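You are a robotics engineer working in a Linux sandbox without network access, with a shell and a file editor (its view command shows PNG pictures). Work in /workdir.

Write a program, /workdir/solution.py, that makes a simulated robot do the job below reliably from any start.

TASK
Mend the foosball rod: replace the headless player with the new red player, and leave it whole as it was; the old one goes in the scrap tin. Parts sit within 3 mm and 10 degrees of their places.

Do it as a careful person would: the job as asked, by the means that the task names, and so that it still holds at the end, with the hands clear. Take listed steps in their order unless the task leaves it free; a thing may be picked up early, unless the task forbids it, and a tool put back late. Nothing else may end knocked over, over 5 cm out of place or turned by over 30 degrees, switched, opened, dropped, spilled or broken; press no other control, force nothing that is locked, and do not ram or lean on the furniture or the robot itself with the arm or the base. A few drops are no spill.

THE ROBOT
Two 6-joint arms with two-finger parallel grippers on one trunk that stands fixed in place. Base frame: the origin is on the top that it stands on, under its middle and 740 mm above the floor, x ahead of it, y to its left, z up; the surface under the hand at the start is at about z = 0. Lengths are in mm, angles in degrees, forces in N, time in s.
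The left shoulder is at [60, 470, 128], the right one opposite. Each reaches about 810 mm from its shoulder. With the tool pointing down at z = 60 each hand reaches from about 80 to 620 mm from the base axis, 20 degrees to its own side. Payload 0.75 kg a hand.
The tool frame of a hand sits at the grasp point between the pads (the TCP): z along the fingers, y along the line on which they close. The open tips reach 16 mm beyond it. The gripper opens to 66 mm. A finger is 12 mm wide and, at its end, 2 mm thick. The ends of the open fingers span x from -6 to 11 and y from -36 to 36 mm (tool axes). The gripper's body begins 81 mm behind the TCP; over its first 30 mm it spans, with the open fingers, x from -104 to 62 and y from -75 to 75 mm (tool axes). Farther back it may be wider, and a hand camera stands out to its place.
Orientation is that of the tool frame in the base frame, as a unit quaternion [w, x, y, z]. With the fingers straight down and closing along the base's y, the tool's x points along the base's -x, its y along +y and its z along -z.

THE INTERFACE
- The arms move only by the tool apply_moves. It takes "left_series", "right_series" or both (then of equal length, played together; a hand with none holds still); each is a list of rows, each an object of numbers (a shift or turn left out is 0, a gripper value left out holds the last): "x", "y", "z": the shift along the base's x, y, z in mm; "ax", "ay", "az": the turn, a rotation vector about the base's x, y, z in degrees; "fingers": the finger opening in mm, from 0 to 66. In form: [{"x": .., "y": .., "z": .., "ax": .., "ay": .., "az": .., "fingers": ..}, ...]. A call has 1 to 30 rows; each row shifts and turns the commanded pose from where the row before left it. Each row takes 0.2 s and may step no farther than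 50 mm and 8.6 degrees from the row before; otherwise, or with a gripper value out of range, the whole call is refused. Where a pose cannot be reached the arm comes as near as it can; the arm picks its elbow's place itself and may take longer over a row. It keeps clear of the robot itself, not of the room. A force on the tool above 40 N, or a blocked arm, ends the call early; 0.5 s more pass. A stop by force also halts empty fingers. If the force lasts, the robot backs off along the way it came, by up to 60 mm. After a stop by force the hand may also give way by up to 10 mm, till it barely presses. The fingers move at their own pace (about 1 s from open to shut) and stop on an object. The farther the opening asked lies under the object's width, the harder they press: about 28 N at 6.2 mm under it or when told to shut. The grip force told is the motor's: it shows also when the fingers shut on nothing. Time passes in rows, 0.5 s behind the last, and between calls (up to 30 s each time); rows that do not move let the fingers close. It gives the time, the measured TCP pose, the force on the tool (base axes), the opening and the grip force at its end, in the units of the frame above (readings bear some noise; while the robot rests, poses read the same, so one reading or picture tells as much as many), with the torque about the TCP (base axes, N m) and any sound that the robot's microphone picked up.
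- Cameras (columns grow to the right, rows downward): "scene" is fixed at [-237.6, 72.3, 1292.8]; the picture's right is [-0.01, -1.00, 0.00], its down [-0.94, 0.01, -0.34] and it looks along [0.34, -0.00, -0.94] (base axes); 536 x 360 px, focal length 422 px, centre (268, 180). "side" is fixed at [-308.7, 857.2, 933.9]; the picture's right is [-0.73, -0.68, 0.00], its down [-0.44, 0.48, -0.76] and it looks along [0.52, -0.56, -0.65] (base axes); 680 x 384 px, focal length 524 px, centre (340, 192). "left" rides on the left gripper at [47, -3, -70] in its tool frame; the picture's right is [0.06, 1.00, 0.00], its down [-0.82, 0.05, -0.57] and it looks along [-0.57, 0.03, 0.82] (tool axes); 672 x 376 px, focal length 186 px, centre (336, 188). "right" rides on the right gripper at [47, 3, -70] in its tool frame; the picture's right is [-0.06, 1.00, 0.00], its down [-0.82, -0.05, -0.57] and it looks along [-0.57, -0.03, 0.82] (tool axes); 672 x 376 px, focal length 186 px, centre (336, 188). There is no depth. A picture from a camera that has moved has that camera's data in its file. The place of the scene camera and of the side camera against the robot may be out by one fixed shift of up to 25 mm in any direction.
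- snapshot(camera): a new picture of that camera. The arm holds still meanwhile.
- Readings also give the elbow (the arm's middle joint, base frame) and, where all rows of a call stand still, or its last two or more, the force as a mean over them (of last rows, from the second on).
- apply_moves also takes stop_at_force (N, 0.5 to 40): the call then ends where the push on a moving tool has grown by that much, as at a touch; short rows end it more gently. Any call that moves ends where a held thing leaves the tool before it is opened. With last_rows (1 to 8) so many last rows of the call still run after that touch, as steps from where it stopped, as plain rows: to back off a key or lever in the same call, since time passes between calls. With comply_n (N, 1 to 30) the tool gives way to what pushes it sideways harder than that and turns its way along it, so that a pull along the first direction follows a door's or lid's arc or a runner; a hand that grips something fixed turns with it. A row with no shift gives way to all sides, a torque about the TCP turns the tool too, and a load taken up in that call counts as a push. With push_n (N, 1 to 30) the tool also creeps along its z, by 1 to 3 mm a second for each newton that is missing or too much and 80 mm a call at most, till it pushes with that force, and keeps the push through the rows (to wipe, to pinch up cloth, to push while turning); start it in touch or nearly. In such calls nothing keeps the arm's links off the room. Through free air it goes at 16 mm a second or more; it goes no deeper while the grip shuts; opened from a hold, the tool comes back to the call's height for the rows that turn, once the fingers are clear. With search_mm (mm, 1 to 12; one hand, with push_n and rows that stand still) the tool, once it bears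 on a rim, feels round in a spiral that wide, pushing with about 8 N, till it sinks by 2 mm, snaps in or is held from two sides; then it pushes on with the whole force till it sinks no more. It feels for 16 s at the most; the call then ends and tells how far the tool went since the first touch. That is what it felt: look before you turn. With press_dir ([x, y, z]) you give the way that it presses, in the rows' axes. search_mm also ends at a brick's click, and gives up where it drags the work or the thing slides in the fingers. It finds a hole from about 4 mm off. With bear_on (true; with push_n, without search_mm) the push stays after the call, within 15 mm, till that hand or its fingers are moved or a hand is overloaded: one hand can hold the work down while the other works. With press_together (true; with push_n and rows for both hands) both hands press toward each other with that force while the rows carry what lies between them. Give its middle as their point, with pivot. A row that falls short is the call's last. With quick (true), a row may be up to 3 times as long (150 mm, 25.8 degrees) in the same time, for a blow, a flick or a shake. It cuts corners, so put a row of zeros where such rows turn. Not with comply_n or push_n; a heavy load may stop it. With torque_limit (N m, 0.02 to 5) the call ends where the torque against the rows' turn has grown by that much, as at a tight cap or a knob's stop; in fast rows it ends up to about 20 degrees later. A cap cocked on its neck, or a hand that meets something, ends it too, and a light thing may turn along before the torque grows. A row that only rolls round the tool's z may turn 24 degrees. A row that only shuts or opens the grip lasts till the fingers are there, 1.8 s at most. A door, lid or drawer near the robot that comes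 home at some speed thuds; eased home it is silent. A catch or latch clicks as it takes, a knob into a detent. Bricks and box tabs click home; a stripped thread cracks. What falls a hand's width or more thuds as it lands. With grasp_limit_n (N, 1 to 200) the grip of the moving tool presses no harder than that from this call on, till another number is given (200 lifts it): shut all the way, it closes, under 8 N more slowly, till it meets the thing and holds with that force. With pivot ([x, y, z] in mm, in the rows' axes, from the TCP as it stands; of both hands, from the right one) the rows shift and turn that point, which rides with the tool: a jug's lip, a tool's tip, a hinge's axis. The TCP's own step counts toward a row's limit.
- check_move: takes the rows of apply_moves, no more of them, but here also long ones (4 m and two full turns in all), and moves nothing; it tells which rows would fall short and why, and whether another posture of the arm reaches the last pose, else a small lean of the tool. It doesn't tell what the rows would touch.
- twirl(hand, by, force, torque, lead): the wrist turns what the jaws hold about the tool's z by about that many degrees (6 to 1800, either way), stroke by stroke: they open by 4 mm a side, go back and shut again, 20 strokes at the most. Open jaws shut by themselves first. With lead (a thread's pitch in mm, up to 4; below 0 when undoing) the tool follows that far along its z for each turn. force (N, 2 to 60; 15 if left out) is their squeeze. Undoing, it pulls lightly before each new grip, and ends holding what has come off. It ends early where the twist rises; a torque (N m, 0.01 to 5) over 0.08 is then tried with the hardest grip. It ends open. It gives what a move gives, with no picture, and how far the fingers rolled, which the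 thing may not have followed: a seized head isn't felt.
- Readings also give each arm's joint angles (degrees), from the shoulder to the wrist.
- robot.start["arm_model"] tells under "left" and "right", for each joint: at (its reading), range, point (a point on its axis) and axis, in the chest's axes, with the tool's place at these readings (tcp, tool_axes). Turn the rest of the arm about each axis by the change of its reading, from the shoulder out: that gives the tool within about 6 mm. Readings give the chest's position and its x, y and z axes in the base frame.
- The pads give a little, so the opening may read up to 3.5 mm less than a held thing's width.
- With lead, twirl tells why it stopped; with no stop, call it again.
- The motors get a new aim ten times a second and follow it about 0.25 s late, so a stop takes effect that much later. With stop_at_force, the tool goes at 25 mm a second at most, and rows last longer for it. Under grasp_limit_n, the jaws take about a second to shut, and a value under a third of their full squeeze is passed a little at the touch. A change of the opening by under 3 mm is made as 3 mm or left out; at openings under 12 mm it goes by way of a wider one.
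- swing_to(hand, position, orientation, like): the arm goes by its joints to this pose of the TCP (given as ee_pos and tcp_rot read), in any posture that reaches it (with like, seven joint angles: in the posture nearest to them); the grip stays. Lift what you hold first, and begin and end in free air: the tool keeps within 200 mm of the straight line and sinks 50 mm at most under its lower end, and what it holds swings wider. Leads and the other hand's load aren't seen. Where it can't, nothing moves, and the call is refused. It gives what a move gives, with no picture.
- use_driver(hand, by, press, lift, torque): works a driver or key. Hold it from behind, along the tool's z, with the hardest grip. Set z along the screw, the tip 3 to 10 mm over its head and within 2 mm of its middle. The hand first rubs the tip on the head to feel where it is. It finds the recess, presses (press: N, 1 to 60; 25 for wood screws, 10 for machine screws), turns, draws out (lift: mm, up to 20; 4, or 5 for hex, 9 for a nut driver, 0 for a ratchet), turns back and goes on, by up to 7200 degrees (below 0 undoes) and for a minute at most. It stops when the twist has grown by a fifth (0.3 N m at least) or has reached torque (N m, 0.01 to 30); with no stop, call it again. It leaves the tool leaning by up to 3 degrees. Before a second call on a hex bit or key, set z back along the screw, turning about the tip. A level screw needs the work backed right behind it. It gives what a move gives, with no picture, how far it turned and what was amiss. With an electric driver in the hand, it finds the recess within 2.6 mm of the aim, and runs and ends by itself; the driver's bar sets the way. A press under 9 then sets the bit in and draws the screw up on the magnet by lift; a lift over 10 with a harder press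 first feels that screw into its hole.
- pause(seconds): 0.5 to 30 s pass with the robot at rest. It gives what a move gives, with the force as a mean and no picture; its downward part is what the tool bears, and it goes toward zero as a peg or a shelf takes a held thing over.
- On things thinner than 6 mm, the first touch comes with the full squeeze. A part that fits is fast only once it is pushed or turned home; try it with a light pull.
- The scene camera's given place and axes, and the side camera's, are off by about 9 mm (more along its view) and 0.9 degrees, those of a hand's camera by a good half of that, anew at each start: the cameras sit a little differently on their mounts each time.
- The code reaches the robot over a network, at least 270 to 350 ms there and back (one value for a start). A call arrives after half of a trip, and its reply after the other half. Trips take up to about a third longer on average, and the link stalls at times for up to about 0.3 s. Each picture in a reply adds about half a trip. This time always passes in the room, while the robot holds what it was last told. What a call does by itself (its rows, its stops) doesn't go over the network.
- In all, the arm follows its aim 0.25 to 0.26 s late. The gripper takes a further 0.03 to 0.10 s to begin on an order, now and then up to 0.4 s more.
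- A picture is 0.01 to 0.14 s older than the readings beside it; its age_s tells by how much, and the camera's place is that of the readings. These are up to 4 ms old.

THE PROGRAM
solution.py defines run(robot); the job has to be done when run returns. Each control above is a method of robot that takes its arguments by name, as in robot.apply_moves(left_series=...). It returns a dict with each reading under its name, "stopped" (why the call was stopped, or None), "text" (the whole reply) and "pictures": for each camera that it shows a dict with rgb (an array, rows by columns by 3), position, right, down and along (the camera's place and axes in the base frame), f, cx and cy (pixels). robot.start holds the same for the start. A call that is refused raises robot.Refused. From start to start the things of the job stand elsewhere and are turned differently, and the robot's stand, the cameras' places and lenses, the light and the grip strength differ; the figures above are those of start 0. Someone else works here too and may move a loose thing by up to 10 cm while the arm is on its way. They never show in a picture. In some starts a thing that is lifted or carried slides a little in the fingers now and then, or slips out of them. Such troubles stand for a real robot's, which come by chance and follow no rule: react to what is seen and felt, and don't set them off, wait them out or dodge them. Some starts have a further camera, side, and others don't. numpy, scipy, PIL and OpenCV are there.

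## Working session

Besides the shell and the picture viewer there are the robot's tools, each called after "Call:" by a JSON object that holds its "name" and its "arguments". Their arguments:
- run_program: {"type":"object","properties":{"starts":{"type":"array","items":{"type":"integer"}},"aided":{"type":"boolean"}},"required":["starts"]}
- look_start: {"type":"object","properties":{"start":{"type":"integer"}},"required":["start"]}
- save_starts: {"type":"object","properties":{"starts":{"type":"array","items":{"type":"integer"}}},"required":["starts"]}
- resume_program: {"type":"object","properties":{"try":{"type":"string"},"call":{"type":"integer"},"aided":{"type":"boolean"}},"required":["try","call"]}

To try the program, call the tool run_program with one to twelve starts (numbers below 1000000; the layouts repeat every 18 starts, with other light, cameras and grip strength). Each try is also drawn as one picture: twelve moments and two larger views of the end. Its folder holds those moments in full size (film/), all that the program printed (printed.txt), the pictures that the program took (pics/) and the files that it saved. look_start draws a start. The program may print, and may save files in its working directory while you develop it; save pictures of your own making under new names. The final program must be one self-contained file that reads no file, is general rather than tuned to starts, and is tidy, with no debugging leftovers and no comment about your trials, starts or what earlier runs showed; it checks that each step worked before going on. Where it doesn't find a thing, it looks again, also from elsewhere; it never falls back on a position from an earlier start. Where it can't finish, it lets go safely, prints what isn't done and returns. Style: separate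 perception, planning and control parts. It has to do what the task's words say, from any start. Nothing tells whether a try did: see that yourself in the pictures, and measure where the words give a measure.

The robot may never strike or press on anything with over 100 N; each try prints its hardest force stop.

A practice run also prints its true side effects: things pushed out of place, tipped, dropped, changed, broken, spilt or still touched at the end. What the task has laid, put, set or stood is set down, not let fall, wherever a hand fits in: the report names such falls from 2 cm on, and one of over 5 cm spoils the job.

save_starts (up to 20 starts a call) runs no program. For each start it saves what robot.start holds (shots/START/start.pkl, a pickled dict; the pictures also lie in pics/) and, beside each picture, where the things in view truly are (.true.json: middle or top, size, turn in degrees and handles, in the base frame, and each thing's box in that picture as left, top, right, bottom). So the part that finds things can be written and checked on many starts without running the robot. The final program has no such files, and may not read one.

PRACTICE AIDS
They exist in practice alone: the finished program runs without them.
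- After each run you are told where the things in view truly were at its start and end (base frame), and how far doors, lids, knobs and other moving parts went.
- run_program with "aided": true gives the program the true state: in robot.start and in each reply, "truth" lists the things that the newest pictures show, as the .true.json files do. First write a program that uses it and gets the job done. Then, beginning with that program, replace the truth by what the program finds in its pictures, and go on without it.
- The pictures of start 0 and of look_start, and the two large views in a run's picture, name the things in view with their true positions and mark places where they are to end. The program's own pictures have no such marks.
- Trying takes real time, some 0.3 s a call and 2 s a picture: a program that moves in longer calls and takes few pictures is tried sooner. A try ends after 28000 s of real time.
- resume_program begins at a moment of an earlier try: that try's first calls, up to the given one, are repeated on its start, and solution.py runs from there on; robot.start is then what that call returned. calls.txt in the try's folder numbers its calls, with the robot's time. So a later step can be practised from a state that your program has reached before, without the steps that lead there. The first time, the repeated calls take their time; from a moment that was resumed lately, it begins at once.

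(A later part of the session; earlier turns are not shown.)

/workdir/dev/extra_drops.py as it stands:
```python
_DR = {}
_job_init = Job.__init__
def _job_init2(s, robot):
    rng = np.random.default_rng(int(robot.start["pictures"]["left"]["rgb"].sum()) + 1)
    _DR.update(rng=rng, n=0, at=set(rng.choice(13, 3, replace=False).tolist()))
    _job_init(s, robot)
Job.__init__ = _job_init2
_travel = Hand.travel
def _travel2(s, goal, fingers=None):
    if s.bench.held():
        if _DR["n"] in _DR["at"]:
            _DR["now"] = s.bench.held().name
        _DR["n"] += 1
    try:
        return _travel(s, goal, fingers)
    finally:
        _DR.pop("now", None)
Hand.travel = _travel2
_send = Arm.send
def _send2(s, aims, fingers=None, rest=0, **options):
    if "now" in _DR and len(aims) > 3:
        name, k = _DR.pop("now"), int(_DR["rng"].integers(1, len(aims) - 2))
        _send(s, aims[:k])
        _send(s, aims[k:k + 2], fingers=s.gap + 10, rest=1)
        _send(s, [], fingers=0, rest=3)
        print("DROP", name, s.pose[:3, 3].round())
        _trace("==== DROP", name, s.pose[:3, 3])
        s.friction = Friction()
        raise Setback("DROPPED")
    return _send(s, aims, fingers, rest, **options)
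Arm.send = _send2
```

Call:
{"name": "run_program", "arguments": {"starts": [112,113,114,115,116,117,118,119,120,121,122,123], "aided": true}}

```text
start 112: the program ran to its end; ended at 533 s after 275 calls; force stops 0; side effects: none; picture: runs/029_start112/film.png
truly, at the start (base frame, mm): rubber buffer middle [240.0, 150.0, 69.0], turned -90.0 degrees; red player middle [240.0, 162.0, 90.0], turned -90.0 degrees; white spacer middle [240.0, 150.0, 117.0], turned -90.0 degrees; red player middle [96.0, 177.0, 14.0], turned -19.0 degrees; white spacer middle [240.0, 150.0, 171.0], turned -90.0 degrees; red player middle [240.0, 162.0, 197.0], turned -90.0 degrees; rubber buffer middle [240.0, 151.0, 219.0], turned -90.0 degrees; yellow end cap middle [240.0, 150.0, 238.0], turned -90.0 degrees; headless player middle [240.0, 172.0, 144.0], turned -90.0 degrees; foot scrap top [290.0, -120.0, 4.0], turned -90.0 degrees; yellow dip pot middle [150.0, -250.0, 19.0], turned -83.0 degrees
truly, at the end (base frame, mm): rubber buffer middle [240.0, 150.0, 69.0], turned -90.0 degrees; red player middle [240.0, 162.0, 90.0], turned -90.0 degrees; white spacer middle [240.0, 150.0, 117.0], turned -90.0 degrees; red player middle [240.0, 162.0, 144.0], turned -90.0 degrees; white spacer middle [241.0, 150.0, 171.0], turned -92.0 degrees; red player middle [240.0, 162.0, 197.0], turned -90.0 degrees; rubber buffer middle [240.0, 150.0, 219.0], turned -96.0 degrees; yellow end cap middle [240.0, 150.0, 238.0], turned -92.0 degrees; headless player middle [290.0, -120.0, 18.0], turned -96.0 degrees; foot scrap top [290.0, -120.0, 4.0], turned -90.0 degrees; yellow dip pot middle [150.0, -250.0, 19.0], turned -83.0 degrees
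robot time 532.6 calls 275 cpu 96

start 113: the program ran to its end; ended at 536 s after 278 calls; force stops 0; side effects: none; picture: runs/029_start113/film.png
truly, at the start (base frame, mm): rubber buffer middle [240.0, 100.0, 69.0], turned -90.0 degrees; red player middle [240.0, 112.0, 90.0], turned -90.0 degrees; white spacer middle [240.0, 100.0, 117.0], turned -90.0 degrees; red player middle [276.0, 203.0, 14.0], turned 30.0 degrees; white spacer middle [240.0, 100.0, 171.0], turned -90.0 degrees; red player middle [240.0, 112.0, 197.0], turned -90.0 degrees; rubber buffer middle [240.0, 101.0, 219.0], turned -90.0 degrees; yellow end cap middle [240.0, 100.0, 238.0], turned -90.0 degrees; headless player middle [240.0, 122.0, 144.0], turned -90.0 degrees; foot scrap top [290.0, -170.0, 4.0], turned -90.0 degrees; foosball rod leaflet middle [589.0, 520.0, 133.0], turned -110.0 degrees; yellow dip pot middle [150.0, -300.0, 19.0], turned -83.0 degrees; scrap tin middle [290.0, -170.0, 14.0], turned -90.0 degrees
truly, at the end (base frame, mm): rubber buffer middle [240.0, 100.0, 69.0], turned -90.0 degrees; red player middle [240.0, 112.0, 90.0], turned -90.0 degrees; white spacer middle [240.0, 100.0, 117.0], turned -90.0 degrees; red player middle [240.0, 112.0, 144.0], turned -90.0 degrees; white spacer middle [240.0, 101.0, 171.0], turned -92.0 degrees; red player middle [240.0, 112.0, 197.0], turned -90.0 degrees; rubber buffer middle [241.0, 100.0, 219.0], turned -92.0 degrees; yellow end cap middle [240.0, 100.0, 238.0], turned -91.0 degrees; headless player middle [292.0, -170.0, 18.0], turned -99.0 degrees; foot scrap top [290.0, -170.0, 4.0], turned -90.0 degrees; foosball rod leaflet middle [589.0, 520.0, 133.0], turned -110.0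 degrees; yellow dip pot middle [150.0, -300.0, 19.0], turned -83.0 degrees; scrap tin middle [290.0, -170.0, 14.0], turned -90.0 degrees
robot time 535.5 calls 278 cpu 112

start 114: the program ran to its end; ended at 546 s after 271 calls; force stops 0; side effects: none; picture: runs/029_start114/film.png
truly, at the start (base frame, mm): red player middle [240.0, 212.0, 90.0], turned -90.0 degrees; white spacer middle [240.0, 200.0, 117.0], turned -90.0 degrees; red player middle [222.0, 316.0, 14.0], turned 38.0 degrees; white spacer middle [240.0, 200.0, 171.0], turned -90.0 degrees; red player middle [240.0, 212.0, 197.0], turned -90.0 degrees; rubber buffer middle [240.0, 201.0, 219.0], turned -90.0 degrees; yellow end cap middle [240.0, 200.0, 238.0], turned -90.0 degrees; headless player middle [240.0, 222.0, 144.0], turned -90.0 degrees; foot scrap top [290.0, -70.0, 4.0], turned -90.0 degrees; yellow dip pot middle [150.0, -200.0, 19.0], turned -83.0 degrees
truly, at the end (base frame, mm): rubber buffer middle [240.0, 200.0, 69.0], turned -90.0 degrees; red player middle [240.0, 212.0, 90.0], turned -90.0 degrees; white spacer middle [240.0, 200.0, 117.0], turned -90.0 degrees; red player middle [240.0, 212.0, 144.0], turned -90.0 degrees; white spacer middle [241.0, 200.0, 171.0], turned -89.0 degrees; red player middle [240.0, 212.0, 197.0], turned -90.0 degrees; rubber buffer middle [241.0, 200.0, 219.0], turned -101.0 degrees; yellow end cap middle [240.0, 200.0, 238.0], turned -88.0 degrees; headless player middle [293.0, -71.0, 18.0], turned -92.0 degrees; foot scrap top [290.0, -70.0, 4.0], turned -90.0 degrees; yellow dip pot middle [150.0, -200.0, 19.0], turned -83.0 degrees
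robot time 545.4 calls 271 cpu 106

start 115: the program ran to its end; ended at 556 s after 275 calls; force stops 0; side effects: none; picture: runs/029_start115/film.png
truly, at the start (base frame, mm): rubber buffer middle [240.0, 200.0, 69.0], turned -90.0 degrees; red player middle [240.0, 212.0, 90.0], turned -90.0 degrees; white spacer middle [240.0, 200.0, 117.0], turned -90.0 degrees; red player middle [477.0, 293.0, 14.0], turned 1.0 degrees; white spacer middle [240.0, 200.0, 171.0], turned -90.0 degrees; red player middle [240.0, 212.0, 197.0], turned -90.0 degrees; rubber buffer middle [240.0, 201.0, 219.0], turned -90.0 degrees; yellow end cap middle [240.0, 200.0, 238.0], turned -90.0 degrees; headless player middle [240.0, 222.0, 144.0], turned -90.0 degrees; foot scrap top [290.0, -70.0, 4.0], turned -90.0 degrees; yellow dip pot middle [150.0, -200.0, 19.0], turned -83.0 degrees
truly, at the end (base frame, mm): rubber buffer middle [240.0, 200.0, 69.0], turned -90.0 degrees; red player middle [240.0, 212.0, 90.0], turned -90.0 degrees; white spacer middle [240.0, 200.0, 117.0], turned -90.0 degrees; red player middle [240.0, 212.0, 144.0], turned -90.0 degrees; white spacer middle [241.0, 200.0, 171.0], turned -90.0 degrees; red player middle [240.0, 212.0, 197.0], turned -90.0 degrees; rubber buffer middle [241.0, 200.0, 219.0], turned -87.0 degrees; yellow end cap middle [240.0, 200.0, 238.0], turned -84.0 degrees; headless player middle [290.0, -71.0, 18.0], turned -91.0 degrees; foot scrap top [290.0, -70.0, 4.0], turned -90.0 degrees; yellow dip pot middle [150.0, -200.0, 19.0], turned -83.0 degrees
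robot time 555.4 calls 275 cpu 91

start 116: the program ran to its end; ended at 600 s after 310 calls; force stops 0; side effects: none; picture: runs/029_start116/film.png
truly, at the start (base frame, mm): rubber buffer middle [240.0, 200.0, 69.0], turned -90.0 degrees; red player middle [240.0, 212.0, 90.0], turned -90.0 degrees; white spacer middle [240.0, 200.0, 117.0], turned -90.0 degrees; red player middle [153.0, 335.0, 14.0], turned 173.0 degrees; white spacer middle [240.0, 200.0, 171.0], turned -90.0 degrees; red player middle [240.0, 212.0, 197.0], turned -90.0 degrees; rubber buffer middle [240.0, 201.0, 219.0], turned -90.0 degrees; yellow end cap middle [240.0, 200.0, 238.0], turned -90.0 degrees; headless player middle [240.0, 222.0, 144.0], turned -90.0 degrees; foot scrap top [290.0, -70.0, 4.0], turned -90.0 degrees; yellow dip pot middle [150.0, -200.0, 19.0], turned -83.0 degrees
truly, at the end (base frame, mm): rubber buffer middle [240.0, 200.0, 69.0], turned -90.0 degrees; red player middle [240.0, 212.0, 90.0], turned -90.0 degrees; white spacer middle [240.0, 200.0, 117.0], turned -90.0 degrees; red player middle [240.0, 212.0, 144.0], turned -91.0 degrees; white spacer middle [240.0, 200.0, 171.0], turned -100.0 degrees; red player middle [240.0, 212.0, 197.0], turned -90.0 degrees; rubber buffer middle [240.0, 200.0, 219.0], turned -102.0 degrees; yellow end cap middle [240.0, 200.0, 238.0], turned -86.0 degrees; headless player middle [290.0, -71.0, 18.0], turned -93.0 degrees; foot scrap top [290.0, -70.0, 4.0], turned -90.0 degrees; foosball rod leaflet middle [607.0, 610.0, 133.0], turned -96.0 degrees; yellow dip pot middle [150.0, -200.0, 19.0], turned -83.0 degrees
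Trying again to put the new player on, as it is not where it was.
robot time 599.7 calls 310 cpu 110

start 117: the program ran to its end; ended at 544 s after 274 calls; force stops 0; side effects: none; picture: runs/029_start117/film.png
truly, at the start (base frame, mm): rubber buffer middle [240.0, 100.0, 69.0], turned -90.0 degrees; red player middle [240.0, 112.0, 90.0], turned -90.0 degrees; white spacer middle [240.0, 100.0, 117.0], turned -90.0 degrees; red player middle [221.0, 358.0, 14.0], turned -156.0 degrees; white spacer middle [240.0, 100.0, 171.0], turned -90.0 degrees; red player middle [240.0, 112.0, 197.0], turned -90.0 degrees; rubber buffer middle [240.0, 101.0, 219.0], turned -90.0 degrees; yellow end cap middle [240.0, 100.0, 238.0], turned -90.0 degrees; headless player middle [240.0, 122.0, 144.0], turned -90.0 degrees; foot scrap top [290.0, -170.0, 4.0], turned -90.0 degrees; yellow dip pot middle [150.0, -300.0, 19.0], turned -83.0 degrees; foosball rod leaflet middle [607.0, 497.0, 133.0], turned -100.0 degrees; scrap tin middle [290.0, -170.0, 14.0], turned -90.0 degrees
truly, at the end (base frame, mm): rubber buffer middle [240.0, 100.0, 69.0], turned -90.0 degrees; red player middle [240.0, 112.0, 90.0], turned -90.0 degrees; white spacer middle [241.0, 100.0, 117.0], turned -90.0 degrees; red player middle [240.0, 112.0, 144.0], turned -89.0 degrees; white spacer middle [240.0, 99.0, 171.0], turned -89.0 degrees; red player middle [240.0, 112.0, 197.0], turned -90.0 degrees; rubber buffer middle [240.0, 100.0, 219.0], turned -90.0 degrees; yellow end cap middle [240.0, 100.0, 238.0], turned -88.0 degrees; headless player middle [290.0, -171.0, 18.0], turned -97.0 degrees; foot scrap top [290.0, -170.0, 4.0], turned -90.0 degrees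; foosball rod leaflet middle [607.0, 497.0, 133.0], turned -100.0 degrees; yellow dip pot middle [150.0, -300.0, 19.0], turned -83.0 degrees; scrap tin middle [290.0, -170.0, 14.0], turned -90.0 degrees
robot time 543.5 calls 274 cpu 93

start 118: the program ran to its end; ended at 535 s after 275 calls; force stops 0; side effects: none; picture: runs/029_start118/film.png
truly, at the start (base frame, mm): red player middle [140.0, 112.0, 90.0], turned -90.0 degrees; red player middle [260.0, 50.0, 14.0], turned 36.0 degrees; red player middle [140.0, 112.0, 197.0], turned -90.0 degrees; yellow end cap middle [140.0, 100.0, 238.0], turned -90.0 degrees; headless player middle [140.0, 122.0, 144.0], turned -90.0 degrees; foot scrap top [190.0, -170.0, 4.0], turned -90.0 degrees; foosball rod leaflet middle [468.0, 518.0, 133.0], turned -110.0 degrees; stripped foosball game middle [550.0, -320.0, 50.0], turned -94.0 degrees; yellow dip pot middle [50.0, -300.0, 19.0], turned -83.0 degrees
truly, at the end (base frame, mm): red player middle [140.0, 112.0, 90.0], turned -90.0 degrees; red player middle [140.0, 112.0, 144.0], turned -90.0 degrees; white spacer middle [140.0, 99.0, 171.0], turned -89.0 degrees; red player middle [140.0, 112.0, 197.0], turned -90.0 degrees; rubber buffer middle [141.0, 100.0, 219.0], turned -90.0 degrees; yellow end cap middle [140.0, 100.0, 238.0], turned -110.0 degrees; headless player middle [190.0, -168.0, 18.0], turned 83.0 degrees; foot scrap top [190.0, -170.0, 4.0], turned -90.0 degrees; foosball rod leaflet middle [468.0, 518.0, 133.0], turned -110.0 degrees; stripped foosball game middle [550.0, -320.0, 50.0], turned -94.0 degrees; yellow dip pot middle [50.0, -300.0, 19.0], turned -83.0 degrees
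robot time 535.1 calls 275 cpu 96

start 119: the program ran to its end; ended at 585 s after 292 calls; force stops 0; side effects: none; picture: runs/029_start119/film.png
truly, at the start (base frame, mm): red player middle [240.0, 212.0, 90.0], turned -90.0 degrees; white spacer middle [240.0, 200.0, 117.0], turned -90.0 degrees; red player middle [301.0, 310.0, 14.0], turned -106.0 degrees; white spacer middle [240.0, 200.0, 171.0], turned -90.0 degrees; red player middle [240.0, 212.0, 197.0], turned -90.0 degrees; rubber buffer middle [240.0, 201.0, 219.0], turned -90.0 degrees; yellow end cap middle [240.0, 200.0, 238.0], turned -90.0 degrees; headless player middle [240.0, 222.0, 144.0], turned -90.0 degrees; foot scrap top [290.0, -70.0, 4.0], turned -90.0 degrees; yellow dip pot middle [150.0, -200.0, 19.0], turned -83.0 degrees
truly, at the end (base frame, mm): rubber buffer middle [240.0, 200.0, 69.0], turned -90.0 degrees; red player middle [240.0, 212.0, 90.0], turned -90.0 degrees; white spacer middle [240.0, 200.0, 117.0], turned -90.0 degrees; red player middle [240.0, 212.0, 144.0], turned -90.0 degrees; white spacer middle [240.0, 201.0, 171.0], turned -90.0 degrees; red player middle [240.0, 212.0, 197.0], turned -90.0 degrees; rubber buffer middle [240.0, 201.0, 219.0], turned -89.0 degrees; yellow end cap middle [240.0, 200.0, 238.0], turned -84.0 degrees; headless player middle [291.0, -70.0, 18.0], turned -94.0 degrees; foot scrap top [290.0, -70.0, 4.0], turned -90.0 degrees; yellow dip pot middle [150.0, -200.0, 19.0], turned -83.0 degrees
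Trying again to put the headless player in the tin, as it is not where it was.
robot time 585.0 calls 292 cpu 132

start 120: the program ran to its end; ended at 575 s after 299 calls; force stops 0; side effects: none; picture: runs/029_start120/film.png
truly, at the start (base frame, mm): rubber buffer middle [140.0, 100.0, 69.0], turned -90.0 degrees; red player middle [140.0, 112.0, 90.0], turned -90.0 degrees; white spacer middle [140.0, 100.0, 117.0], turned -90.0 degrees; red player middle [103.0, 311.0, 14.0], turned 38.0 degrees; white spacer middle [140.0, 100.0, 171.0], turned -90.0 degrees; red player middle [140.0, 112.0, 197.0], turned -90.0 degrees; rubber buffer middle [140.0, 101.0, 219.0], turned -90.0 degrees; yellow end cap middle [140.0, 100.0, 238.0], turned -90.0 degrees; headless player middle [140.0, 122.0, 144.0], turned -90.0 degrees; foot scrap top [190.0, -170.0, 4.0], turned -90.0 degrees; stripped foosball game middle [550.0, -320.0, 50.0], turned -94.0 degrees; yellow dip pot middle [50.0, -300.0, 19.0], turned -83.0 degrees
truly, at the end (base frame, mm): rubber buffer middle [140.0, 100.0, 69.0], turned -90.0 degrees; red player middle [140.0, 112.0, 90.0], turned -90.0 degrees; white spacer middle [140.0, 100.0, 117.0], turned -90.0 degrees; red player middle [140.0, 112.0, 144.0], turned -90.0 degrees; white spacer middle [140.0, 100.0, 171.0], turned 178.0 degrees; red player middle [140.0, 112.0, 197.0], turned -90.0 degrees; rubber buffer middle [140.0, 100.0, 219.0], turned -89.0 degrees; yellow end cap middle [140.0, 100.0, 238.0], turned -89.0 degrees; headless player middle [190.0, -171.0, 18.0], turned -97.0 degrees; foot scrap top [190.0, -170.0, 4.0], turned -90.0 degrees; foosball rod leaflet middle [499.0, 551.0, 133.0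], turned -80.0 degrees; stripped foosball game middle [550.0, -320.0, 50.0], turned -94.0 degrees; yellow dip pot middle [50.0, -300.0, 19.0], turned -83.0 degrees
Trying again to put the new player on, as it is not where it was.
robot time 575.0 calls 299 cpu 89

start 121: the program ran to its end; ended at 540 s after 276 calls; force stops 0; side effects: none; picture: runs/029_start121/film.png
truly, at the start (base frame, mm): red player middle [240.0, 212.0, 90.0], turned -90.0 degrees; white spacer middle [240.0, 200.0, 117.0], turned -90.0 degrees; red player middle [50.0, 291.0, 14.0], turned -69.0 degrees; white spacer middle [240.0, 200.0, 171.0], turned -90.0 degrees; red player middle [240.0, 212.0, 197.0], turned -90.0 degrees; rubber buffer middle [240.0, 201.0, 219.0], turned -90.0 degrees; yellow end cap middle [240.0, 200.0, 238.0], turned -90.0 degrees; headless player middle [240.0, 222.0, 144.0], turned -90.0 degrees; foot scrap top [290.0, -70.0, 4.0], turned -90.0 degrees; yellow dip pot middle [150.0, -200.0, 19.0], turned -83.0 degrees
truly, at the end (base frame, mm): rubber buffer middle [240.0, 200.0, 69.0], turned -90.0 degrees; red player middle [240.0, 212.0, 90.0], turned -90.0 degrees; white spacer middle [241.0, 200.0, 117.0], turned -89.0 degrees; red player middle [240.0, 212.0, 144.0], turned -90.0 degrees; white spacer middle [241.0, 200.0, 171.0], turned -89.0 degrees; red player middle [240.0, 212.0, 197.0], turned -90.0 degrees; rubber buffer middle [240.0, 201.0, 219.0], turned -89.0 degrees; yellow end cap middle [240.0, 200.0, 238.0], turned -90.0 degrees; headless player middle [290.0, -70.0, 18.0], turned -105.0 degrees; foot scrap top [290.0, -70.0, 4.0], turned -90.0 degrees; foosball rod leaflet middle [574.0,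 556.0, 133.0], turned -86.0 degrees; yellow dip pot middle [150.0, -200.0, 19.0], turned -83.0 degrees
robot time 539.8 calls 276 cpu 88

start 122: the program ran to its end; ended at 541 s after 277 calls; force stops 0; side effects: none; picture: runs/029_start122/film.png
truly, at the start (base frame, mm): rubber buffer middle [240.0, 200.0, 69.0], turned -90.0 degrees; red player middle [240.0, 212.0, 90.0], turned -90.0 degrees; white spacer middle [240.0, 200.0, 117.0], turned -90.0 degrees; red player middle [411.0, 429.0, 14.0], turned -76.0 degrees; white spacer middle [240.0, 200.0, 171.0], turned -90.0 degrees; red player middle [240.0, 212.0, 197.0], turned -90.0 degrees; rubber buffer middle [240.0, 201.0, 219.0], turned -90.0 degrees; yellow end cap middle [240.0, 200.0, 238.0], turned -90.0 degrees; headless player middle [240.0, 222.0, 144.0], turned -90.0 degrees; foot scrap top [290.0, -70.0, 4.0], turned -90.0 degrees; yellow dip pot middle [150.0, -200.0, 19.0], turned -83.0 degrees
truly, at the end (base frame, mm): rubber buffer middle [240.0, 200.0, 69.0], turned -90.0 degrees; red player middle [240.0, 212.0, 90.0], turned -90.0 degrees; white spacer middle [240.0, 200.0, 117.0], turned -90.0 degrees; red player middle [240.0, 212.0, 144.0], turned -90.0 degrees; white spacer middle [241.0, 199.0, 171.0], turned -90.0 degrees; red player middle [240.0, 212.0, 197.0], turned -89.0 degrees; rubber buffer middle [240.0, 200.0, 219.0], turned -90.0 degrees; yellow end cap middle [240.0, 200.0, 238.0], turned -86.0 degrees; headless player middle [292.0, -69.0, 18.0], turned -93.0 degrees; foot scrap top [290.0, -70.0, 4.0], turned -90.0 degrees; foosball rod leaflet middle [591.0, 529.0, 133.0], turned -82.0 degrees; yellow dip pot middle [150.0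, -200.0, 19.0], turned -83.0 degrees
robot time 541.3 calls 277 cpu 99

start 123: the program ran to its end; ended at 544 s after 276 calls; force stops 0; side effects: none; picture: runs/029_start123/film.png
truly, at the start (base frame, mm): rubber buffer middle [140.0, 100.0, 69.0], turned -90.0 degrees; red player middle [140.0, 112.0, 90.0], turned -90.0 degrees; white spacer middle [140.0, 100.0, 117.0], turned -90.0 degrees; red player middle [114.0, 255.0, 14.0], turned -50.0 degrees; white spacer middle [140.0, 100.0, 171.0], turned -90.0 degrees; red player middle [140.0, 112.0, 197.0], turned -90.0 degrees; rubber buffer middle [140.0, 101.0, 219.0], turned -90.0 degrees; yellow end cap middle [140.0, 100.0, 238.0], turned -90.0 degrees; headless player middle [140.0, 122.0, 144.0], turned -90.0 degrees; foot scrap top [190.0, -170.0, 4.0], turned -90.0 degrees; stripped foosball game middle [550.0, -320.0, 50.0], turned -94.0 degrees; yellow dip pot middle [50.0, -300.0, 19.0], turned -83.0 degrees
truly, at the end (base frame, mm): rubber buffer middle [140.0, 100.0, 69.0], turned -90.0 degrees; red player middle [140.0, 112.0, 90.0], turned -90.0 degrees; white spacer middle [140.0, 100.0, 117.0], turned -90.0 degrees; red player middle [140.0, 112.0, 144.0], turned -90.0 degrees; white spacer middle [140.0, 100.0, 171.0], turned 177.0 degrees; red player middle [140.0, 112.0, 197.0], turned -90.0 degrees; rubber buffer middle [140.0, 101.0, 219.0], turned -89.0 degrees; yellow end cap middle [140.0, 100.0, 238.0], turned -94.0 degrees; headless player middle [189.0, -171.0, 18.0], turned -99.0 degrees; foot scrap top [190.0, -170.0, 4.0], turned -90.0 degrees; foosball rod leaflet middle [537.0, 524.0, 133.0], turned -89.0 degrees; stripped foosball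 game middle [550.0, -320.0, 50.0], turned -94.0 degrees; yellow dip pot middle [50.0, -300.0, 19.0], turned -83.0 degrees
robot time 544.2 calls 276 cpu 87
```

```bash
cd /workdir; cp dev/extra_drops.py dev/extra.py
```

```text
(no output)
```

Call:
{"name": "run_program", "arguments": {"starts": [1000,1003,1006,130,131,132,133,134,135,136], "aided": true}}

```text
start 1000: the program ran to its end; ended at 771 s after 374 calls; force stops 0; side effects: none; picture: runs/030_start1000/film.png
truly, at the start (base frame, mm): rubber buffer middle [140.0, 100.0, 69.0], turned -90.0 degrees; red player middle [140.0, 112.0, 90.0], turned -90.0 degrees; white spacer middle [140.0, 100.0, 117.0], turned -90.0 degrees; red player middle [260.0, 50.0, 14.0], turned 36.0 degrees; white spacer middle [140.0, 100.0, 171.0], turned -90.0 degrees; red player middle [140.0, 112.0, 197.0], turned -90.0 degrees; rubber buffer middle [140.0, 101.0, 219.0], turned -90.0 degrees; yellow end cap middle [140.0, 100.0, 238.0], turned -90.0 degrees; headless player middle [140.0, 122.0, 144.0], turned -90.0 degrees; foot scrap top [190.0, -170.0, 4.0], turned -90.0 degrees; stripped foosball game middle [550.0, -320.0, 50.0], turned -94.0 degrees; foosball rod leaflet middle [468.0, 518.0, 133.0], turned -110.0 degrees; yellow dip pot middle [50.0, -300.0, 19.0], turned -83.0 degrees
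truly, at the end (base frame, mm): rubber buffer middle [140.0, 100.0, 69.0], turned -90.0 degrees; red player middle [140.0, 112.0, 90.0], turned -90.0 degrees; white spacer middle [140.0, 100.0, 117.0], turned -90.0 degrees; red player middle [140.0, 112.0, 144.0], turned -90.0 degrees; white spacer middle [140.0, 100.0, 171.0], turned 158.0 degrees; red player middle [140.0, 112.0, 197.0], turned -90.0 degrees; rubber buffer middle [141.0, 100.0, 219.0], turned -91.0 degrees; yellow end cap middle [140.0, 100.0, 238.0], turned -89.0 degrees; headless player middle [190.0, -167.0, 13.0], turned 9.0 degrees; foot scrap top [190.0, -169.0, 4.0], turned -90.0 degrees; foosball rod leaflet middle [468.0, 518.0, 133.0], turned -110.0 degrees; stripped foosball game middle [550.0, -320.0, 50.0], turned -94.0 degrees; yellow dip pot middle [50.0, -300.0, 19.0], turned -83.0 degrees
DROP headless player [238.  43. 255.]
Trying again to put the headless player in the tin, as DROPPED.
DROP upper spacer [152. 147. 297.]
Trying again to put the upper spacer on, as DROPPED.
DROP upper spacer [425. 172.  90.]
Trying again to put the upper spacer on, as DROPPED.
Trying again to put the upper spacer on, as it has slid in the fingers.
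robot time 770.8 calls 374 cpu 148

start 1003: the program ran to its end; ended at 776 s after 371 calls; force stops 0; side effects: none; picture: runs/030_start1003/film.png
truly, at the start (base frame, mm): red player middle [240.0, 212.0, 90.0], turned -90.0 degrees; white spacer middle [240.0, 200.0, 117.0], turned -90.0 degrees; red player middle [50.0, 291.0, 14.0], turned -69.0 degrees; white spacer middle [240.0, 200.0, 171.0], turned -90.0 degrees; red player middle [240.0, 212.0, 197.0], turned -90.0 degrees; rubber buffer middle [240.0, 201.0, 219.0], turned -90.0 degrees; yellow end cap middle [240.0, 200.0, 238.0], turned -90.0 degrees; headless player middle [240.0, 222.0, 144.0], turned -90.0 degrees; foot scrap top [290.0, -70.0, 4.0], turned -90.0 degrees; yellow dip pot middle [150.0, -200.0, 19.0], turned -83.0 degrees
truly, at the end (base frame, mm): rubber buffer middle [240.0, 200.0, 69.0], turned -90.0 degrees; red player middle [240.0, 212.0, 90.0], turned -90.0 degrees; white spacer middle [240.0, 200.0, 117.0], turned -90.0 degrees; red player middle [240.0, 212.0, 144.0], turned -90.0 degrees; white spacer middle [241.0, 200.0, 171.0], turned -89.0 degrees; red player middle [240.0, 212.0, 197.0], turned -88.0 degrees; rubber buffer middle [240.0, 200.0, 219.0], turned -78.0 degrees; yellow end cap middle [240.0, 200.0, 238.0], turned -152.0 degrees; headless player middle [290.0, -71.0, 18.0], turned -105.0 degrees; foot scrap top [290.0, -70.0, 4.0], turned -90.0 degrees; foosball rod leaflet middle [574.0, 556.0, 133.0], turned -86.0 degrees; yellow dip pot middle [150.0, -200.0, 19.0], turned -83.0 degrees
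DROP end cap [346. 245. 204.]
Trying again to take the end cap off, as DROPPED.
DROP headless player [163. 217. 321.]
Trying again to put the headless player in the tin, as DROPPED.
DROP headless player [252. -35. 132.]
Trying again to put the headless player in the tin, as DROPPED.
Trying again to put the upper spacer on, as it is not where it was.
robot time 775.8 calls 371 cpu 163

start 1006: the program ran to its end; ended at 682 s after 334 calls; force stops 0; side effects: none; picture: runs/030_start1006/film.png
truly, at the start (base frame, mm): rubber buffer middle [190.0, 150.0, 69.0], turned -90.0 degrees; red player middle [190.0, 162.0, 90.0], turned -90.0 degrees; white spacer middle [190.0, 150.0, 117.0], turned -90.0 degrees; red player middle [243.0, 29.0, 14.0], turned 78.0 degrees; white spacer middle [190.0, 150.0, 171.0], turned -90.0 degrees; red player middle [190.0, 162.0, 197.0], turned -90.0 degrees; rubber buffer middle [190.0, 151.0, 219.0], turned -90.0 degrees; yellow end cap middle [190.0, 150.0, 238.0], turned -90.0 degrees; headless player middle [190.0, 172.0, 144.0], turned -90.0 degrees; foot scrap top [240.0, -120.0, 4.0], turned -90.0 degrees; yellow dip pot middle [100.0, -250.0, 19.0], turned -83.0 degrees
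truly, at the end (base frame, mm): rubber buffer middle [190.0, 150.0, 69.0], turned -90.0 degrees; red player middle [190.0, 162.0, 90.0], turned -90.0 degrees; white spacer middle [190.0, 150.0, 117.0], turned -90.0 degrees; red player middle [190.0, 162.0, 144.0], turned -90.0 degrees; white spacer middle [190.0, 150.0, 171.0], turned -90.0 degrees; red player middle [190.0, 162.0, 197.0], turned -90.0 degrees; rubber buffer middle [190.0, 151.0, 219.0], turned -89.0 degrees; yellow end cap middle [190.0, 150.0, 238.0], turned 64.0 degrees; headless player middle [247.0, -118.0, 13.0], turned 0.0 degrees; foot scrap top [246.0, -119.0, 4.0], turned -87.0 degrees; foosball rod leaflet middle [589.0, 623.0, 133.0], turned -77.0 degrees; yellow dip pot middle [100.0, -250.0, 19.0], turned -83.0 degrees
DROP end cap [240. 186. 257.]
Trying again to take the end cap off, as DROPPED.
DROP headless player [ 238. -138.   92.]
Trying again to put the headless player in the tin, as DROPPED.
DROP headless player [ 243. -146.   85.]
Trying again to put the headless player in the tin, as DROPPED.
robot time 682.2 calls 334 cpu 145

start 130: the program ran to its end; ended at 852 s after 412 calls; force stops 0; side effects: none; picture: runs/030_start130/film.png
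truly, at the start (base frame, mm): rubber buffer middle [240.0, 150.0, 69.0], turned -90.0 degrees; red player middle [240.0, 162.0, 90.0], turned -90.0 degrees; white spacer middle [240.0, 150.0, 117.0], turned -90.0 degrees; red player middle [96.0, 177.0, 14.0], turned -19.0 degrees; white spacer middle [240.0, 150.0, 171.0], turned -90.0 degrees; red player middle [240.0, 162.0, 197.0], turned -90.0 degrees; rubber buffer middle [240.0, 151.0, 219.0], turned -90.0 degrees; yellow end cap middle [240.0, 150.0, 238.0], turned -90.0 degrees; headless player middle [240.0, 172.0, 144.0], turned -90.0 degrees; foot scrap top [290.0, -120.0, 4.0], turned -90.0 degrees; yellow dip pot middle [150.0, -250.0, 19.0], turned -83.0 degrees
truly, at the end (base frame, mm): rubber buffer middle [240.0, 150.0, 69.0], turned -90.0 degrees; red player middle [240.0, 162.0, 90.0], turned -90.0 degrees; white spacer middle [240.0, 150.0, 117.0], turned -90.0 degrees; red player middle [240.0, 162.0, 144.0], turned -90.0 degrees; white spacer middle [240.0, 150.0, 171.0], turned 22.0 degrees; red player middle [240.0, 162.0, 197.0], turned -90.0 degrees; rubber buffer middle [240.0, 151.0, 219.0], turned -90.0 degrees; yellow end cap middle [240.0, 150.0, 238.0], turned -92.0 degrees; headless player middle [290.0, -120.0, 13.0], turned -6.0 degrees; foot scrap top [290.0, -120.0, 4.0], turned -90.0 degrees; yellow dip pot middle [150.0, -250.0, 19.0], turned -83.0 degrees
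DROP headless player [172.  78. 238.]
Trying again to put the headless player in the tin, as DROPPED.
DROP upper spacer [348. 254. 210.]
Trying again to put the upper spacer on, as DROPPED.
DROP top player [145. 122. 304.]
Trying again to put the top player on, as DROPPED.
Trying again to put the top player on, as it is not where it was.
robot time 851.8 calls 412 cpu 214

start 131: the program ran to its end; ended at 844 s after 388 calls; force stops 0; side effects: foot broken was dropped, not set down; picture: runs/030_start131/film.png
truly, at the start (base frame, mm): rubber buffer middle [240.0, 100.0, 69.0], turned -90.0 degrees; red player middle [240.0, 112.0, 90.0], turned -90.0 degrees; white spacer middle [240.0, 100.0, 117.0], turned -90.0 degrees; red player middle [276.0, 203.0, 14.0], turned 30.0 degrees; white spacer middle [240.0, 100.0, 171.0], turned -90.0 degrees; red player middle [240.0, 112.0, 197.0], turned -90.0 degrees; rubber buffer middle [240.0, 101.0, 219.0], turned -90.0 degrees; yellow end cap middle [240.0, 100.0, 238.0], turned -90.0 degrees; headless player middle [240.0, 122.0, 144.0], turned -90.0 degrees; foot scrap top [290.0, -170.0, 4.0], turned -90.0 degrees; foosball rod leaflet middle [589.0, 520.0, 133.0], turned -110.0 degrees; yellow dip pot middle [150.0, -300.0, 19.0], turned -83.0 degrees; scrap tin middle [290.0, -170.0, 14.0], turned -90.0 degrees
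truly, at the end (base frame, mm): rubber buffer middle [240.0, 100.0, 69.0], turned -90.0 degrees; red player middle [240.0, 112.0, 90.0], turned -90.0 degrees; white spacer middle [239.0, 99.0, 117.0], turned -91.0 degrees; red player middle [240.0, 112.0, 144.0], turned -91.0 degrees; white spacer middle [240.0, 100.0, 171.0], turned -116.0 degrees; red player middle [240.0, 112.0, 197.0], turned -90.0 degrees; rubber buffer middle [240.0, 100.0, 219.0], turned 142.0 degrees; yellow end cap middle [240.0, 100.0, 238.0], turned 68.0 degrees; headless player middle [291.0, -170.0, 13.0], turned -97.0 degrees; foot scrap top [290.0, -170.0, 4.0], turned -90.0 degrees; foosball rod leaflet middle [589.0, 520.0, 133.0], turned -110.0 degrees; yellow dip pot middle [150.0, -300.0, 19.0], turned -83.0 degrees; scrap tin middle [290.0, -170.0, 14.0], turned -90.0 degrees
DROP end cap [199. 122. 312.]
Trying again to take the end cap off, as DROPPED.
Trying again to take the end cap off, as it has moved.
DROP upper buffer [121. 112. 191.]
Trying again to take the upper buffer off, as DROPPED.
DROP headless player [ 287. -185.   93.]
Trying again to put the headless player in the tin, as DROPPED.
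robot time 844.4 calls 388 cpu 194

start 132: the program ran to its end; ended at 720 s after 357 calls; force stops 0; side effects: foot broken was dropped, not set down; picture: runs/030_start132/film.png
truly, at the start (base frame, mm): red player middle [240.0, 212.0, 90.0], turned -90.0 degrees; white spacer middle [240.0, 200.0, 117.0], turned -90.0 degrees; red player middle [222.0, 316.0, 14.0], turned 38.0 degrees; white spacer middle [240.0, 200.0, 171.0], turned -90.0 degrees; red player middle [240.0, 212.0, 197.0], turned -90.0 degrees; rubber buffer middle [240.0, 201.0, 219.0], turned -90.0 degrees; yellow end cap middle [240.0, 200.0, 238.0], turned -90.0 degrees; headless player middle [240.0, 222.0, 144.0], turned -90.0 degrees; foot scrap top [290.0, -70.0, 4.0], turned -90.0 degrees; yellow dip pot middle [150.0, -200.0, 19.0], turned -83.0 degrees
truly, at the end (base frame, mm): rubber buffer middle [240.0, 200.0, 69.0], turned -90.0 degrees; red player middle [240.0, 212.0, 90.0], turned -90.0 degrees; white spacer middle [240.0, 200.0, 117.0], turned -90.0 degrees; red player middle [240.0, 212.0, 144.0], turned -90.0 degrees; white spacer middle [241.0, 200.0, 171.0], turned -113.0 degrees; red player middle [240.0, 212.0, 197.0], turned -89.0 degrees; rubber buffer middle [240.0, 201.0, 219.0], turned -90.0 degrees; yellow end cap middle [240.0, 200.0, 238.0], turned -90.0 degrees; headless player middle [291.0, -70.0, 13.0], turned 0.0 degrees; foot scrap top [290.0, -70.0, 4.0], turned -90.0 degrees; yellow dip pot middle [150.0, -200.0, 19.0], turned -83.0 degrees
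DROP headless player [290. -67. 160.]
Trying again to put the headless player in the tin, as DROPPED.
DROP headless player [318. -73.  92.]
Trying again to put the headless player in the tin, as DROPPED.
DROP upper spacer [239. 239. 302.]
Trying again to put the upper spacer on, as DROPPED.
robot time 719.9 calls 357 cpu 148

start 133: the program ran to its end; ended at 187 s after 68 calls; force stops 0; side effects: none; picture: runs/030_start133/film.png
truly, at the start (base frame, mm): rubber buffer middle [240.0, 200.0, 69.0], turned -90.0 degrees; red player middle [240.0, 212.0, 90.0], turned -90.0 degrees; white spacer middle [240.0, 200.0, 117.0], turned -90.0 degrees; red player middle [477.0, 293.0, 14.0], turned 1.0 degrees; white spacer middle [240.0, 200.0, 171.0], turned -90.0 degrees; red player middle [240.0, 212.0, 197.0], turned -90.0 degrees; rubber buffer middle [240.0, 201.0, 219.0], turned -90.0 degrees; yellow end cap middle [240.0, 200.0, 238.0], turned -90.0 degrees; headless player middle [240.0, 222.0, 144.0], turned -90.0 degrees; foot scrap top [290.0, -70.0, 4.0], turned -90.0 degrees; yellow dip pot middle [150.0, -200.0, 19.0], turned -83.0 degrees
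truly, at the end (base frame, mm): rubber buffer middle [240.0, 200.0, 69.0], turned -90.0 degrees; red player middle [240.0, 212.0, 90.0], turned -90.0 degrees; white spacer middle [240.0, 200.0, 117.0], turned -90.0 degrees; red player middle [477.0, 293.0, 14.0], turned 1.0 degrees; white spacer middle [240.0, 200.0, 171.0], turned -90.0 degrees; red player middle [240.0, 212.0, 198.0], turned -90.0 degrees; rubber buffer middle [254.0, 119.0, 7.0], turned -111.0 degrees; yellow end cap middle [340.0, 248.0, 11.0], turned -30.0 degrees; headless player middle [240.0, 221.0, 144.0], turned -90.0 degrees; foot scrap top [290.0, -70.0, 4.0], turned -90.0 degrees; yellow dip pot middle [150.0, -200.0, 19.0], turned -83.0 degrees
DROP upper buffer [194. 208. 292.]
Trying again to take the upper buffer off, as DROPPED.
Stopped, as there is no room on the table for the upper buffer. Not done: take the upper buffer off; take the top player off; take the upper spacer off; put the headless player in the tin; put the new player on; put the upper spacer on; put the top player on; put the upper buffer on; put the end cap on; press the cap home; check the rod.
robot time 187.0 calls 68 cpu 66

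start 134: the program ran to its end; ended at 603 s after 228 calls; force stops 0; side effects: foot player1 on the floor; picture: runs/030_start134/film.png
truly, at the start (base frame, mm): rubber buffer middle [240.0, 200.0, 69.0], turned -90.0 degrees; red player middle [240.0, 212.0, 90.0], turned -90.0 degrees; white spacer middle [240.0, 200.0, 117.0], turned -90.0 degrees; red player middle [153.0, 335.0, 14.0], turned 173.0 degrees; white spacer middle [240.0, 200.0, 171.0], turned -90.0 degrees; red player middle [240.0, 212.0, 197.0], turned -90.0 degrees; rubber buffer middle [240.0, 201.0, 219.0], turned -90.0 degrees; yellow end cap middle [240.0, 200.0, 238.0], turned -90.0 degrees; headless player middle [240.0, 222.0, 144.0], turned -90.0 degrees; foot scrap top [290.0, -70.0, 4.0], turned -90.0 degrees; yellow dip pot middle [150.0, -200.0, 19.0], turned -83.0 degrees
truly, at the end (base frame, mm): rubber buffer middle [240.0, 200.0, 69.0], turned -90.0 degrees; red player middle [240.0, 212.0, 90.0], turned -90.0 degrees; white spacer middle [240.0, 200.0, 117.0], turned -90.0 degrees; white spacer middle [365.0, 171.0, 13.0], turned -84.0 degrees; red player middle [395.0, 333.0, 14.0], turned -90.0 degrees; rubber buffer middle [137.0, 125.0, 7.0], turned -90.0 degrees; yellow end cap middle [343.0, 246.0, 11.0], turned -30.0 degrees; headless player middle [292.0, -70.0, 18.0], turned -93.0 degrees; foot scrap top [290.0, -70.0, 4.0], turned -90.0 degrees; foosball rod leaflet middle [607.0, 610.0, 133.0], turned -96.0 degrees; yellow dip pot middle [150.0, -200.0, 19.0], turned -83.0 degrees
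DROP new player [200. 195. 304.]
Trying again to put the new player on, as DROPPED.
Stopped, as the new player is not to be found within reach. Not done: put the new player on; put the upper spacer on; put the top player on; put the upper buffer on; put the end cap on; press the cap home; check the rod.
robot time 603.1 calls 228 cpu 203

start 135: the program ran to its end; ended at 695 s after 357 calls; force stops 0; side effects: none; picture: runs/030_start135/film.png
truly, at the start (base frame, mm): rubber buffer middle [240.0, 100.0, 69.0], turned -90.0 degrees; red player middle [240.0, 112.0, 90.0], turned -90.0 degrees; white spacer middle [240.0, 100.0, 117.0], turned -90.0 degrees; red player middle [221.0, 358.0, 14.0], turned -156.0 degrees; white spacer middle [240.0, 100.0, 171.0], turned -90.0 degrees; red player middle [240.0, 112.0, 197.0], turned -90.0 degrees; rubber buffer middle [240.0, 101.0, 219.0], turned -90.0 degrees; yellow end cap middle [240.0, 100.0, 238.0], turned -90.0 degrees; headless player middle [240.0, 122.0, 144.0], turned -90.0 degrees; foot scrap top [290.0, -170.0, 4.0], turned -90.0 degrees; yellow dip pot middle [150.0, -300.0, 19.0], turned -83.0 degrees; foosball rod leaflet middle [607.0, 497.0, 133.0], turned -100.0 degrees; scrap tin middle [290.0, -170.0, 14.0], turned -90.0 degrees
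truly, at the end (base frame, mm): rubber buffer middle [240.0, 100.0, 69.0], turned -90.0 degrees; red player middle [240.0, 112.0, 90.0], turned -90.0 degrees; white spacer middle [240.0, 100.0, 117.0], turned -90.0 degrees; red player middle [240.0, 112.0, 144.0], turned -90.0 degrees; white spacer middle [240.0, 100.0, 171.0], turned -90.0 degrees; red player middle [240.0, 112.0, 197.0], turned -90.0 degrees; rubber buffer middle [240.0, 101.0, 219.0], turned -90.0 degrees; yellow end cap middle [240.0, 100.0, 238.0], turned 26.0 degrees; headless player middle [291.0, -171.0, 18.0], turned -97.0 degrees; foot scrap top [290.0, -170.0, 4.0], turned -90.0 degrees; foosball rod leaflet middle [607.0, 497.0, 133.0], turned -100.0 degrees; yellow dip pot middle [150.0, -300.0, 19.0], turned -83.0 degrees; scrap tin middle [290.0, -170.0, 14.0], turned -90.0 degrees
DROP end cap [127. 116.  79.]
Trying again to take the end cap off, as DROPPED.
DROP end cap [120. 243.  91.]
Trying again to take the end cap off, as DROPPED.
DROP new player [233. 246. 199.]
Trying again to put the new player on, as DROPPED.
robot time 694.9 calls 357 cpu 138

start 136: the program ran to its end; ended at 363 s after 139 calls; force stops 0; side effects: none; picture: runs/030_start136/film.png
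truly, at the start (base frame, mm): red player middle [140.0, 112.0, 90.0], turned -90.0 degrees; white spacer middle [140.0, 100.0, 117.0], turned -90.0 degrees; red player middle [260.0, 50.0, 14.0], turned 36.0 degrees; white spacer middle [140.0, 100.0, 171.0], turned -90.0 degrees; red player middle [140.0, 112.0, 197.0], turned -90.0 degrees; rubber buffer middle [140.0, 101.0, 219.0], turned -90.0 degrees; yellow end cap middle [140.0, 100.0, 238.0], turned -90.0 degrees; headless player middle [140.0, 122.0, 144.0], turned -90.0 degrees; foot scrap top [190.0, -170.0, 4.0], turned -90.0 degrees; stripped foosball game middle [550.0, -320.0, 50.0], turned -94.0 degrees; foosball rod leaflet middle [468.0, 518.0, 133.0], turned -110.0 degrees
truly, at the end (base frame, mm): rubber buffer middle [140.0, 100.0, 69.0], turned -90.0 degrees; red player middle [140.0, 112.0, 90.0], turned -90.0 degrees; white spacer middle [140.0, 100.0, 117.0], turned -90.0 degrees; red player middle [260.0, 50.0, 14.0], turned 36.0 degrees; white spacer middle [700.0, 72.0, 8.0], turned -111.0 degrees; red player middle [50.0, 182.0, 14.0], turned -150.0 degrees; rubber buffer middle [315.0, 225.0, 7.0], turned -90.0 degrees; yellow end cap middle [238.0, 148.0, 11.0], turned -30.0 degrees; headless player middle [139.0, 121.0, 143.0], turned -89.0 degrees; foot scrap top [190.0, -170.0, 4.0], turned -90.0 degrees; foosball rod leaflet middle [468.0, 518.0, 133.0], turned -110.0 degrees; stripped foosball game middle [550.0, -320.0, 50.0], turned -94.0 degrees; yellow dip pot middle [50.0, -300.0, 19.0], turned -83.0 degrees; scrap tin middle [190.0, -170.0, 14.0], turned -90.0 degrees
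DROP upper spacer [171. 145. 295.]
Trying again to take the upper spacer off, as DROPPED.
Stopped, as the upper spacer is not to be found within reach. Not done: take the upper spacer off; put the headless player in the tin; put the new player on; put the upper spacer on; put the top player on; put the upper buffer on; put the end cap on; press the cap home; check the rod.
robot time 362.9 calls 139 cpu 95
```

```bash
cd /workdir; rm dev/extra.py; for s in 131 132; do grep -E "====|!" runs/030_start$s/trace.txt | grep -A8 "DROP headless" | cut -c1-190 | tail -12; echo; done; grep -E "====|!|sees_bare|see_held" runs/030_start133/trace.txt | tail -32 | cut -c1-200
```

```text
[226  560.6 c  159] ==== DROP headless player [ 287.4 -185.2   92.8]
[226  560.6 c  159] travel! Setback DROPPED
[226  560.6 c  159] scrap! Setback DROPPED
[226  560.6 c  159] recover> ==== right
[228  563.9 c  159] find> ==== right headless player None [ 285.6 -198.2   63.8] yaw -97.0 tilt 0.3
[230  566.2 c  162] examine> ==== right headless player loose [ 282.  -198.7   12.4] yaw -104.5 tilt 90.0
[234  575.2 c  172] take> ==== right headless player loose [ 281.8 -198.6   11.4] yaw -104.2 tilt 90.0 grip [ 280.9 -144.8   23.4] y76 l0 r0 gap 50
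[242  595.7 c  173] scrap> ==== right headless player hand [ 253.8 -192.4   12.2] yaw -103.8 tilt 89.8
[258  623.1 c  175] take> ==== left new player loose [285.8 208.   -0.2] yaw 29.8 tilt 0.0 grip [285.8 208.   28.8] y10 l0 r0 gap 51

[124  285.6 c   86] examine> ==== right headless player loose [217.2 -10.9   8.7] yaw -25.2 tilt 90.0
[128  298.5 c   95] take> ==== right headless player loose [219.4  -9.3   7.6] yaw -25.3 tilt 90.0 grip [166.4   0.2  19.6] y155 l0 r0 gap 50
[136  317.9 c   96] scrap> ==== right headless player hand [206.9 -34.7   8.4] yaw -27.4 tilt 90.0
[143  333.0 c   97] ==== DROP headless player [318.2 -73.4  92. ]
[143  333.0 c   97] travel! Setback DROPPED
[143  333.0 c   97] scrap! Setback DROPPED
[143  333.0 c   97] recover> ==== right
[145  336.3 c   97] find> ==== right headless player None [266.7 -55.1  74.3] yaw 178.5 tilt 89.9
[147  339.6 c  107] examine> ==== right headless player loose [294.7 -46.8  12.8] yaw 81.1 tilt 90.0
[151  355.3 c  115] take> ==== right headless player loose [294.3 -47.3  11.8] yaw 81.8 tilt 90.0 grip [ 300.7 -100.8   23.8] y82 l0 r0 gap 50
[159  374.5 c  116] scrap> ==== right headless player hand [321.1 -52.   11.8] yaw 82.2 tilt 89.9
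[175  405.5 c  119] take> ==== left new player loose [231.2 327.6  -0.5] yaw 38.8 tilt 0.0 grip [229.3 329.9  28.1] y39 l0 r-14 gap 48

[  0    0.0 c   10] find_stand> ==== left
[ 10   31.5 c   41] examine> ==== left new player loose [488.3 296.4  -0.6] yaw 2.0 tilt 0.0
[ 14   66.7 c   48] take> ==== left end cap rod [239.4 200.6 227. ] yaw -89.4 tilt 0.0 grip [239.4 200.6 249. ] y-89 l0 r0 gap 43
[ 20   86.2 c   50] see_held< True in_hand [ 0.4 -0.2 21.2] slant 0.1 pose [239.1 200.5 227.3] yaw -89.4 tilt 0.1 q 0.73 sc 0.97 body 0.99 shown 1.00
[ 20   86.2 c   50] park> ==== left end cap hand [239.1 200.5 227.3] yaw -89.4 tilt 0.1
[ 22   88.8 c   50] see_held< True in_hand [-0.1 -0.1 21.6] slant 0.1 pose [237.9 201.5 262.1] yaw -89.4 tilt 0.2 q 0.77 sc 0.96 body 0.96 shown 1.00
[ 24   96.5 c   52] see_held< True in_hand [-0.9  0.  22.5] slant 0.8 pose [342.3 253.3  55. ] yaw -29.1 tilt 1.1 q 0.83 sc 0.99 body 0.99 shown 1.00
[ 24   96.5 c   52] sees_bare< True
[ 31  107.8 c   53] take> ==== left upper buffer rod [239.4 200.6 212. ] yaw -89.4 tilt 0.0 grip [239.4 200.6 232.5] y-89 l0 r0 gap 47
[ 37  120.0 c   54] see_held< True in_hand [ 0.2 -0.1 19.2] slant 0.1 pose [238.9 201.3 212.1] yaw -89.1 tilt 0.1 q 0.97 sc 0.96 body 0.96 shown 0.79
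[ 37  120.0 c   54] park> ==== left upper buffer hand [238.9 201.3 212.1] yaw -89.1 tilt 0.1
[ 39  123.0 c   55] see_held< True in_hand [ 0.1 -0.  18.8] slant 0.0 pose [238.6 203.1 262.6] yaw -89.3 tilt 0.5 q 0.96 sc 0.91 body 0.92 shown 1.00
[ 42  129.6 c   56] ==== DROP upper buffer [194.  207.9 291.7]
[ 42  129.6 c   56] travel! Setback DROPPED
[ 42  129.6 c   56] park! Setback DROPPED
[ 42  129.6 c   56] recover> ==== left
[ 44  133.0 c   56] find> ==== left upper buffer None [193.6 211.3 273.4] yaw -115.1 tilt 1.1
[ 48  139.8 c   57] examine> ==== left upper buffer loose [251.3 131.2  -0.2] yaw -115.1 tilt 0.0
[ 52  147.8 c   61] take> ==== left upper buffer loose [251.7 131.7  -0.5] yaw -115.1 tilt 0.0 grip [251.7 128.6  19.6] y-89 l-15 r0 gap 36
[ 60  166.8 c   64] see_held< True in_hand [ 0.7 -0.2 16. ] slant 0.8 pose [250.1 133.3   3.6] yaw -115.6 tilt 14.3 q 0.82 sc 0.85 body 1.00 shown 1.00
[ 60  166.8 c   64] park> ==== left upper buffer hand [250.1 133.3   3.6] yaw -115.6 tilt 14.3
[ 62  169.4 c   64] see_held< True in_hand [ 0.8 -0.1 15.9] slant 0.6 pose [252.1 120.   57.7] yaw -115.3 tilt 14.6 q 0.70 sc 0.97 body 0.97 shown 1.00
[ 62  169.4 c   65] park! Trouble there is no room on the table for the upper buffer
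[ 62  169.4 c   65] park> ==== left upper buffer hand [252.1 120.   57.7] yaw -115.3 tilt 14.6
[ 63  169.4 c   65] see_held< True in_hand [ 0.8 -0.  15.8] slant 0.3 pose [252.2 119.8  58.2] yaw -115.4 tilt 14.8 q 0.72 sc 0.97 body 0.97 shown 1.00
[ 63  169.4 c   65] park! Trouble there is no room on the table for the upper buffer
[ 64  176.1 c   66] move! Setback the arm stopped: stopped in row 13 (left hand): the force on the tool changed by as much as was asked; the commanded pose now lies on the row's line, as far along as 
```

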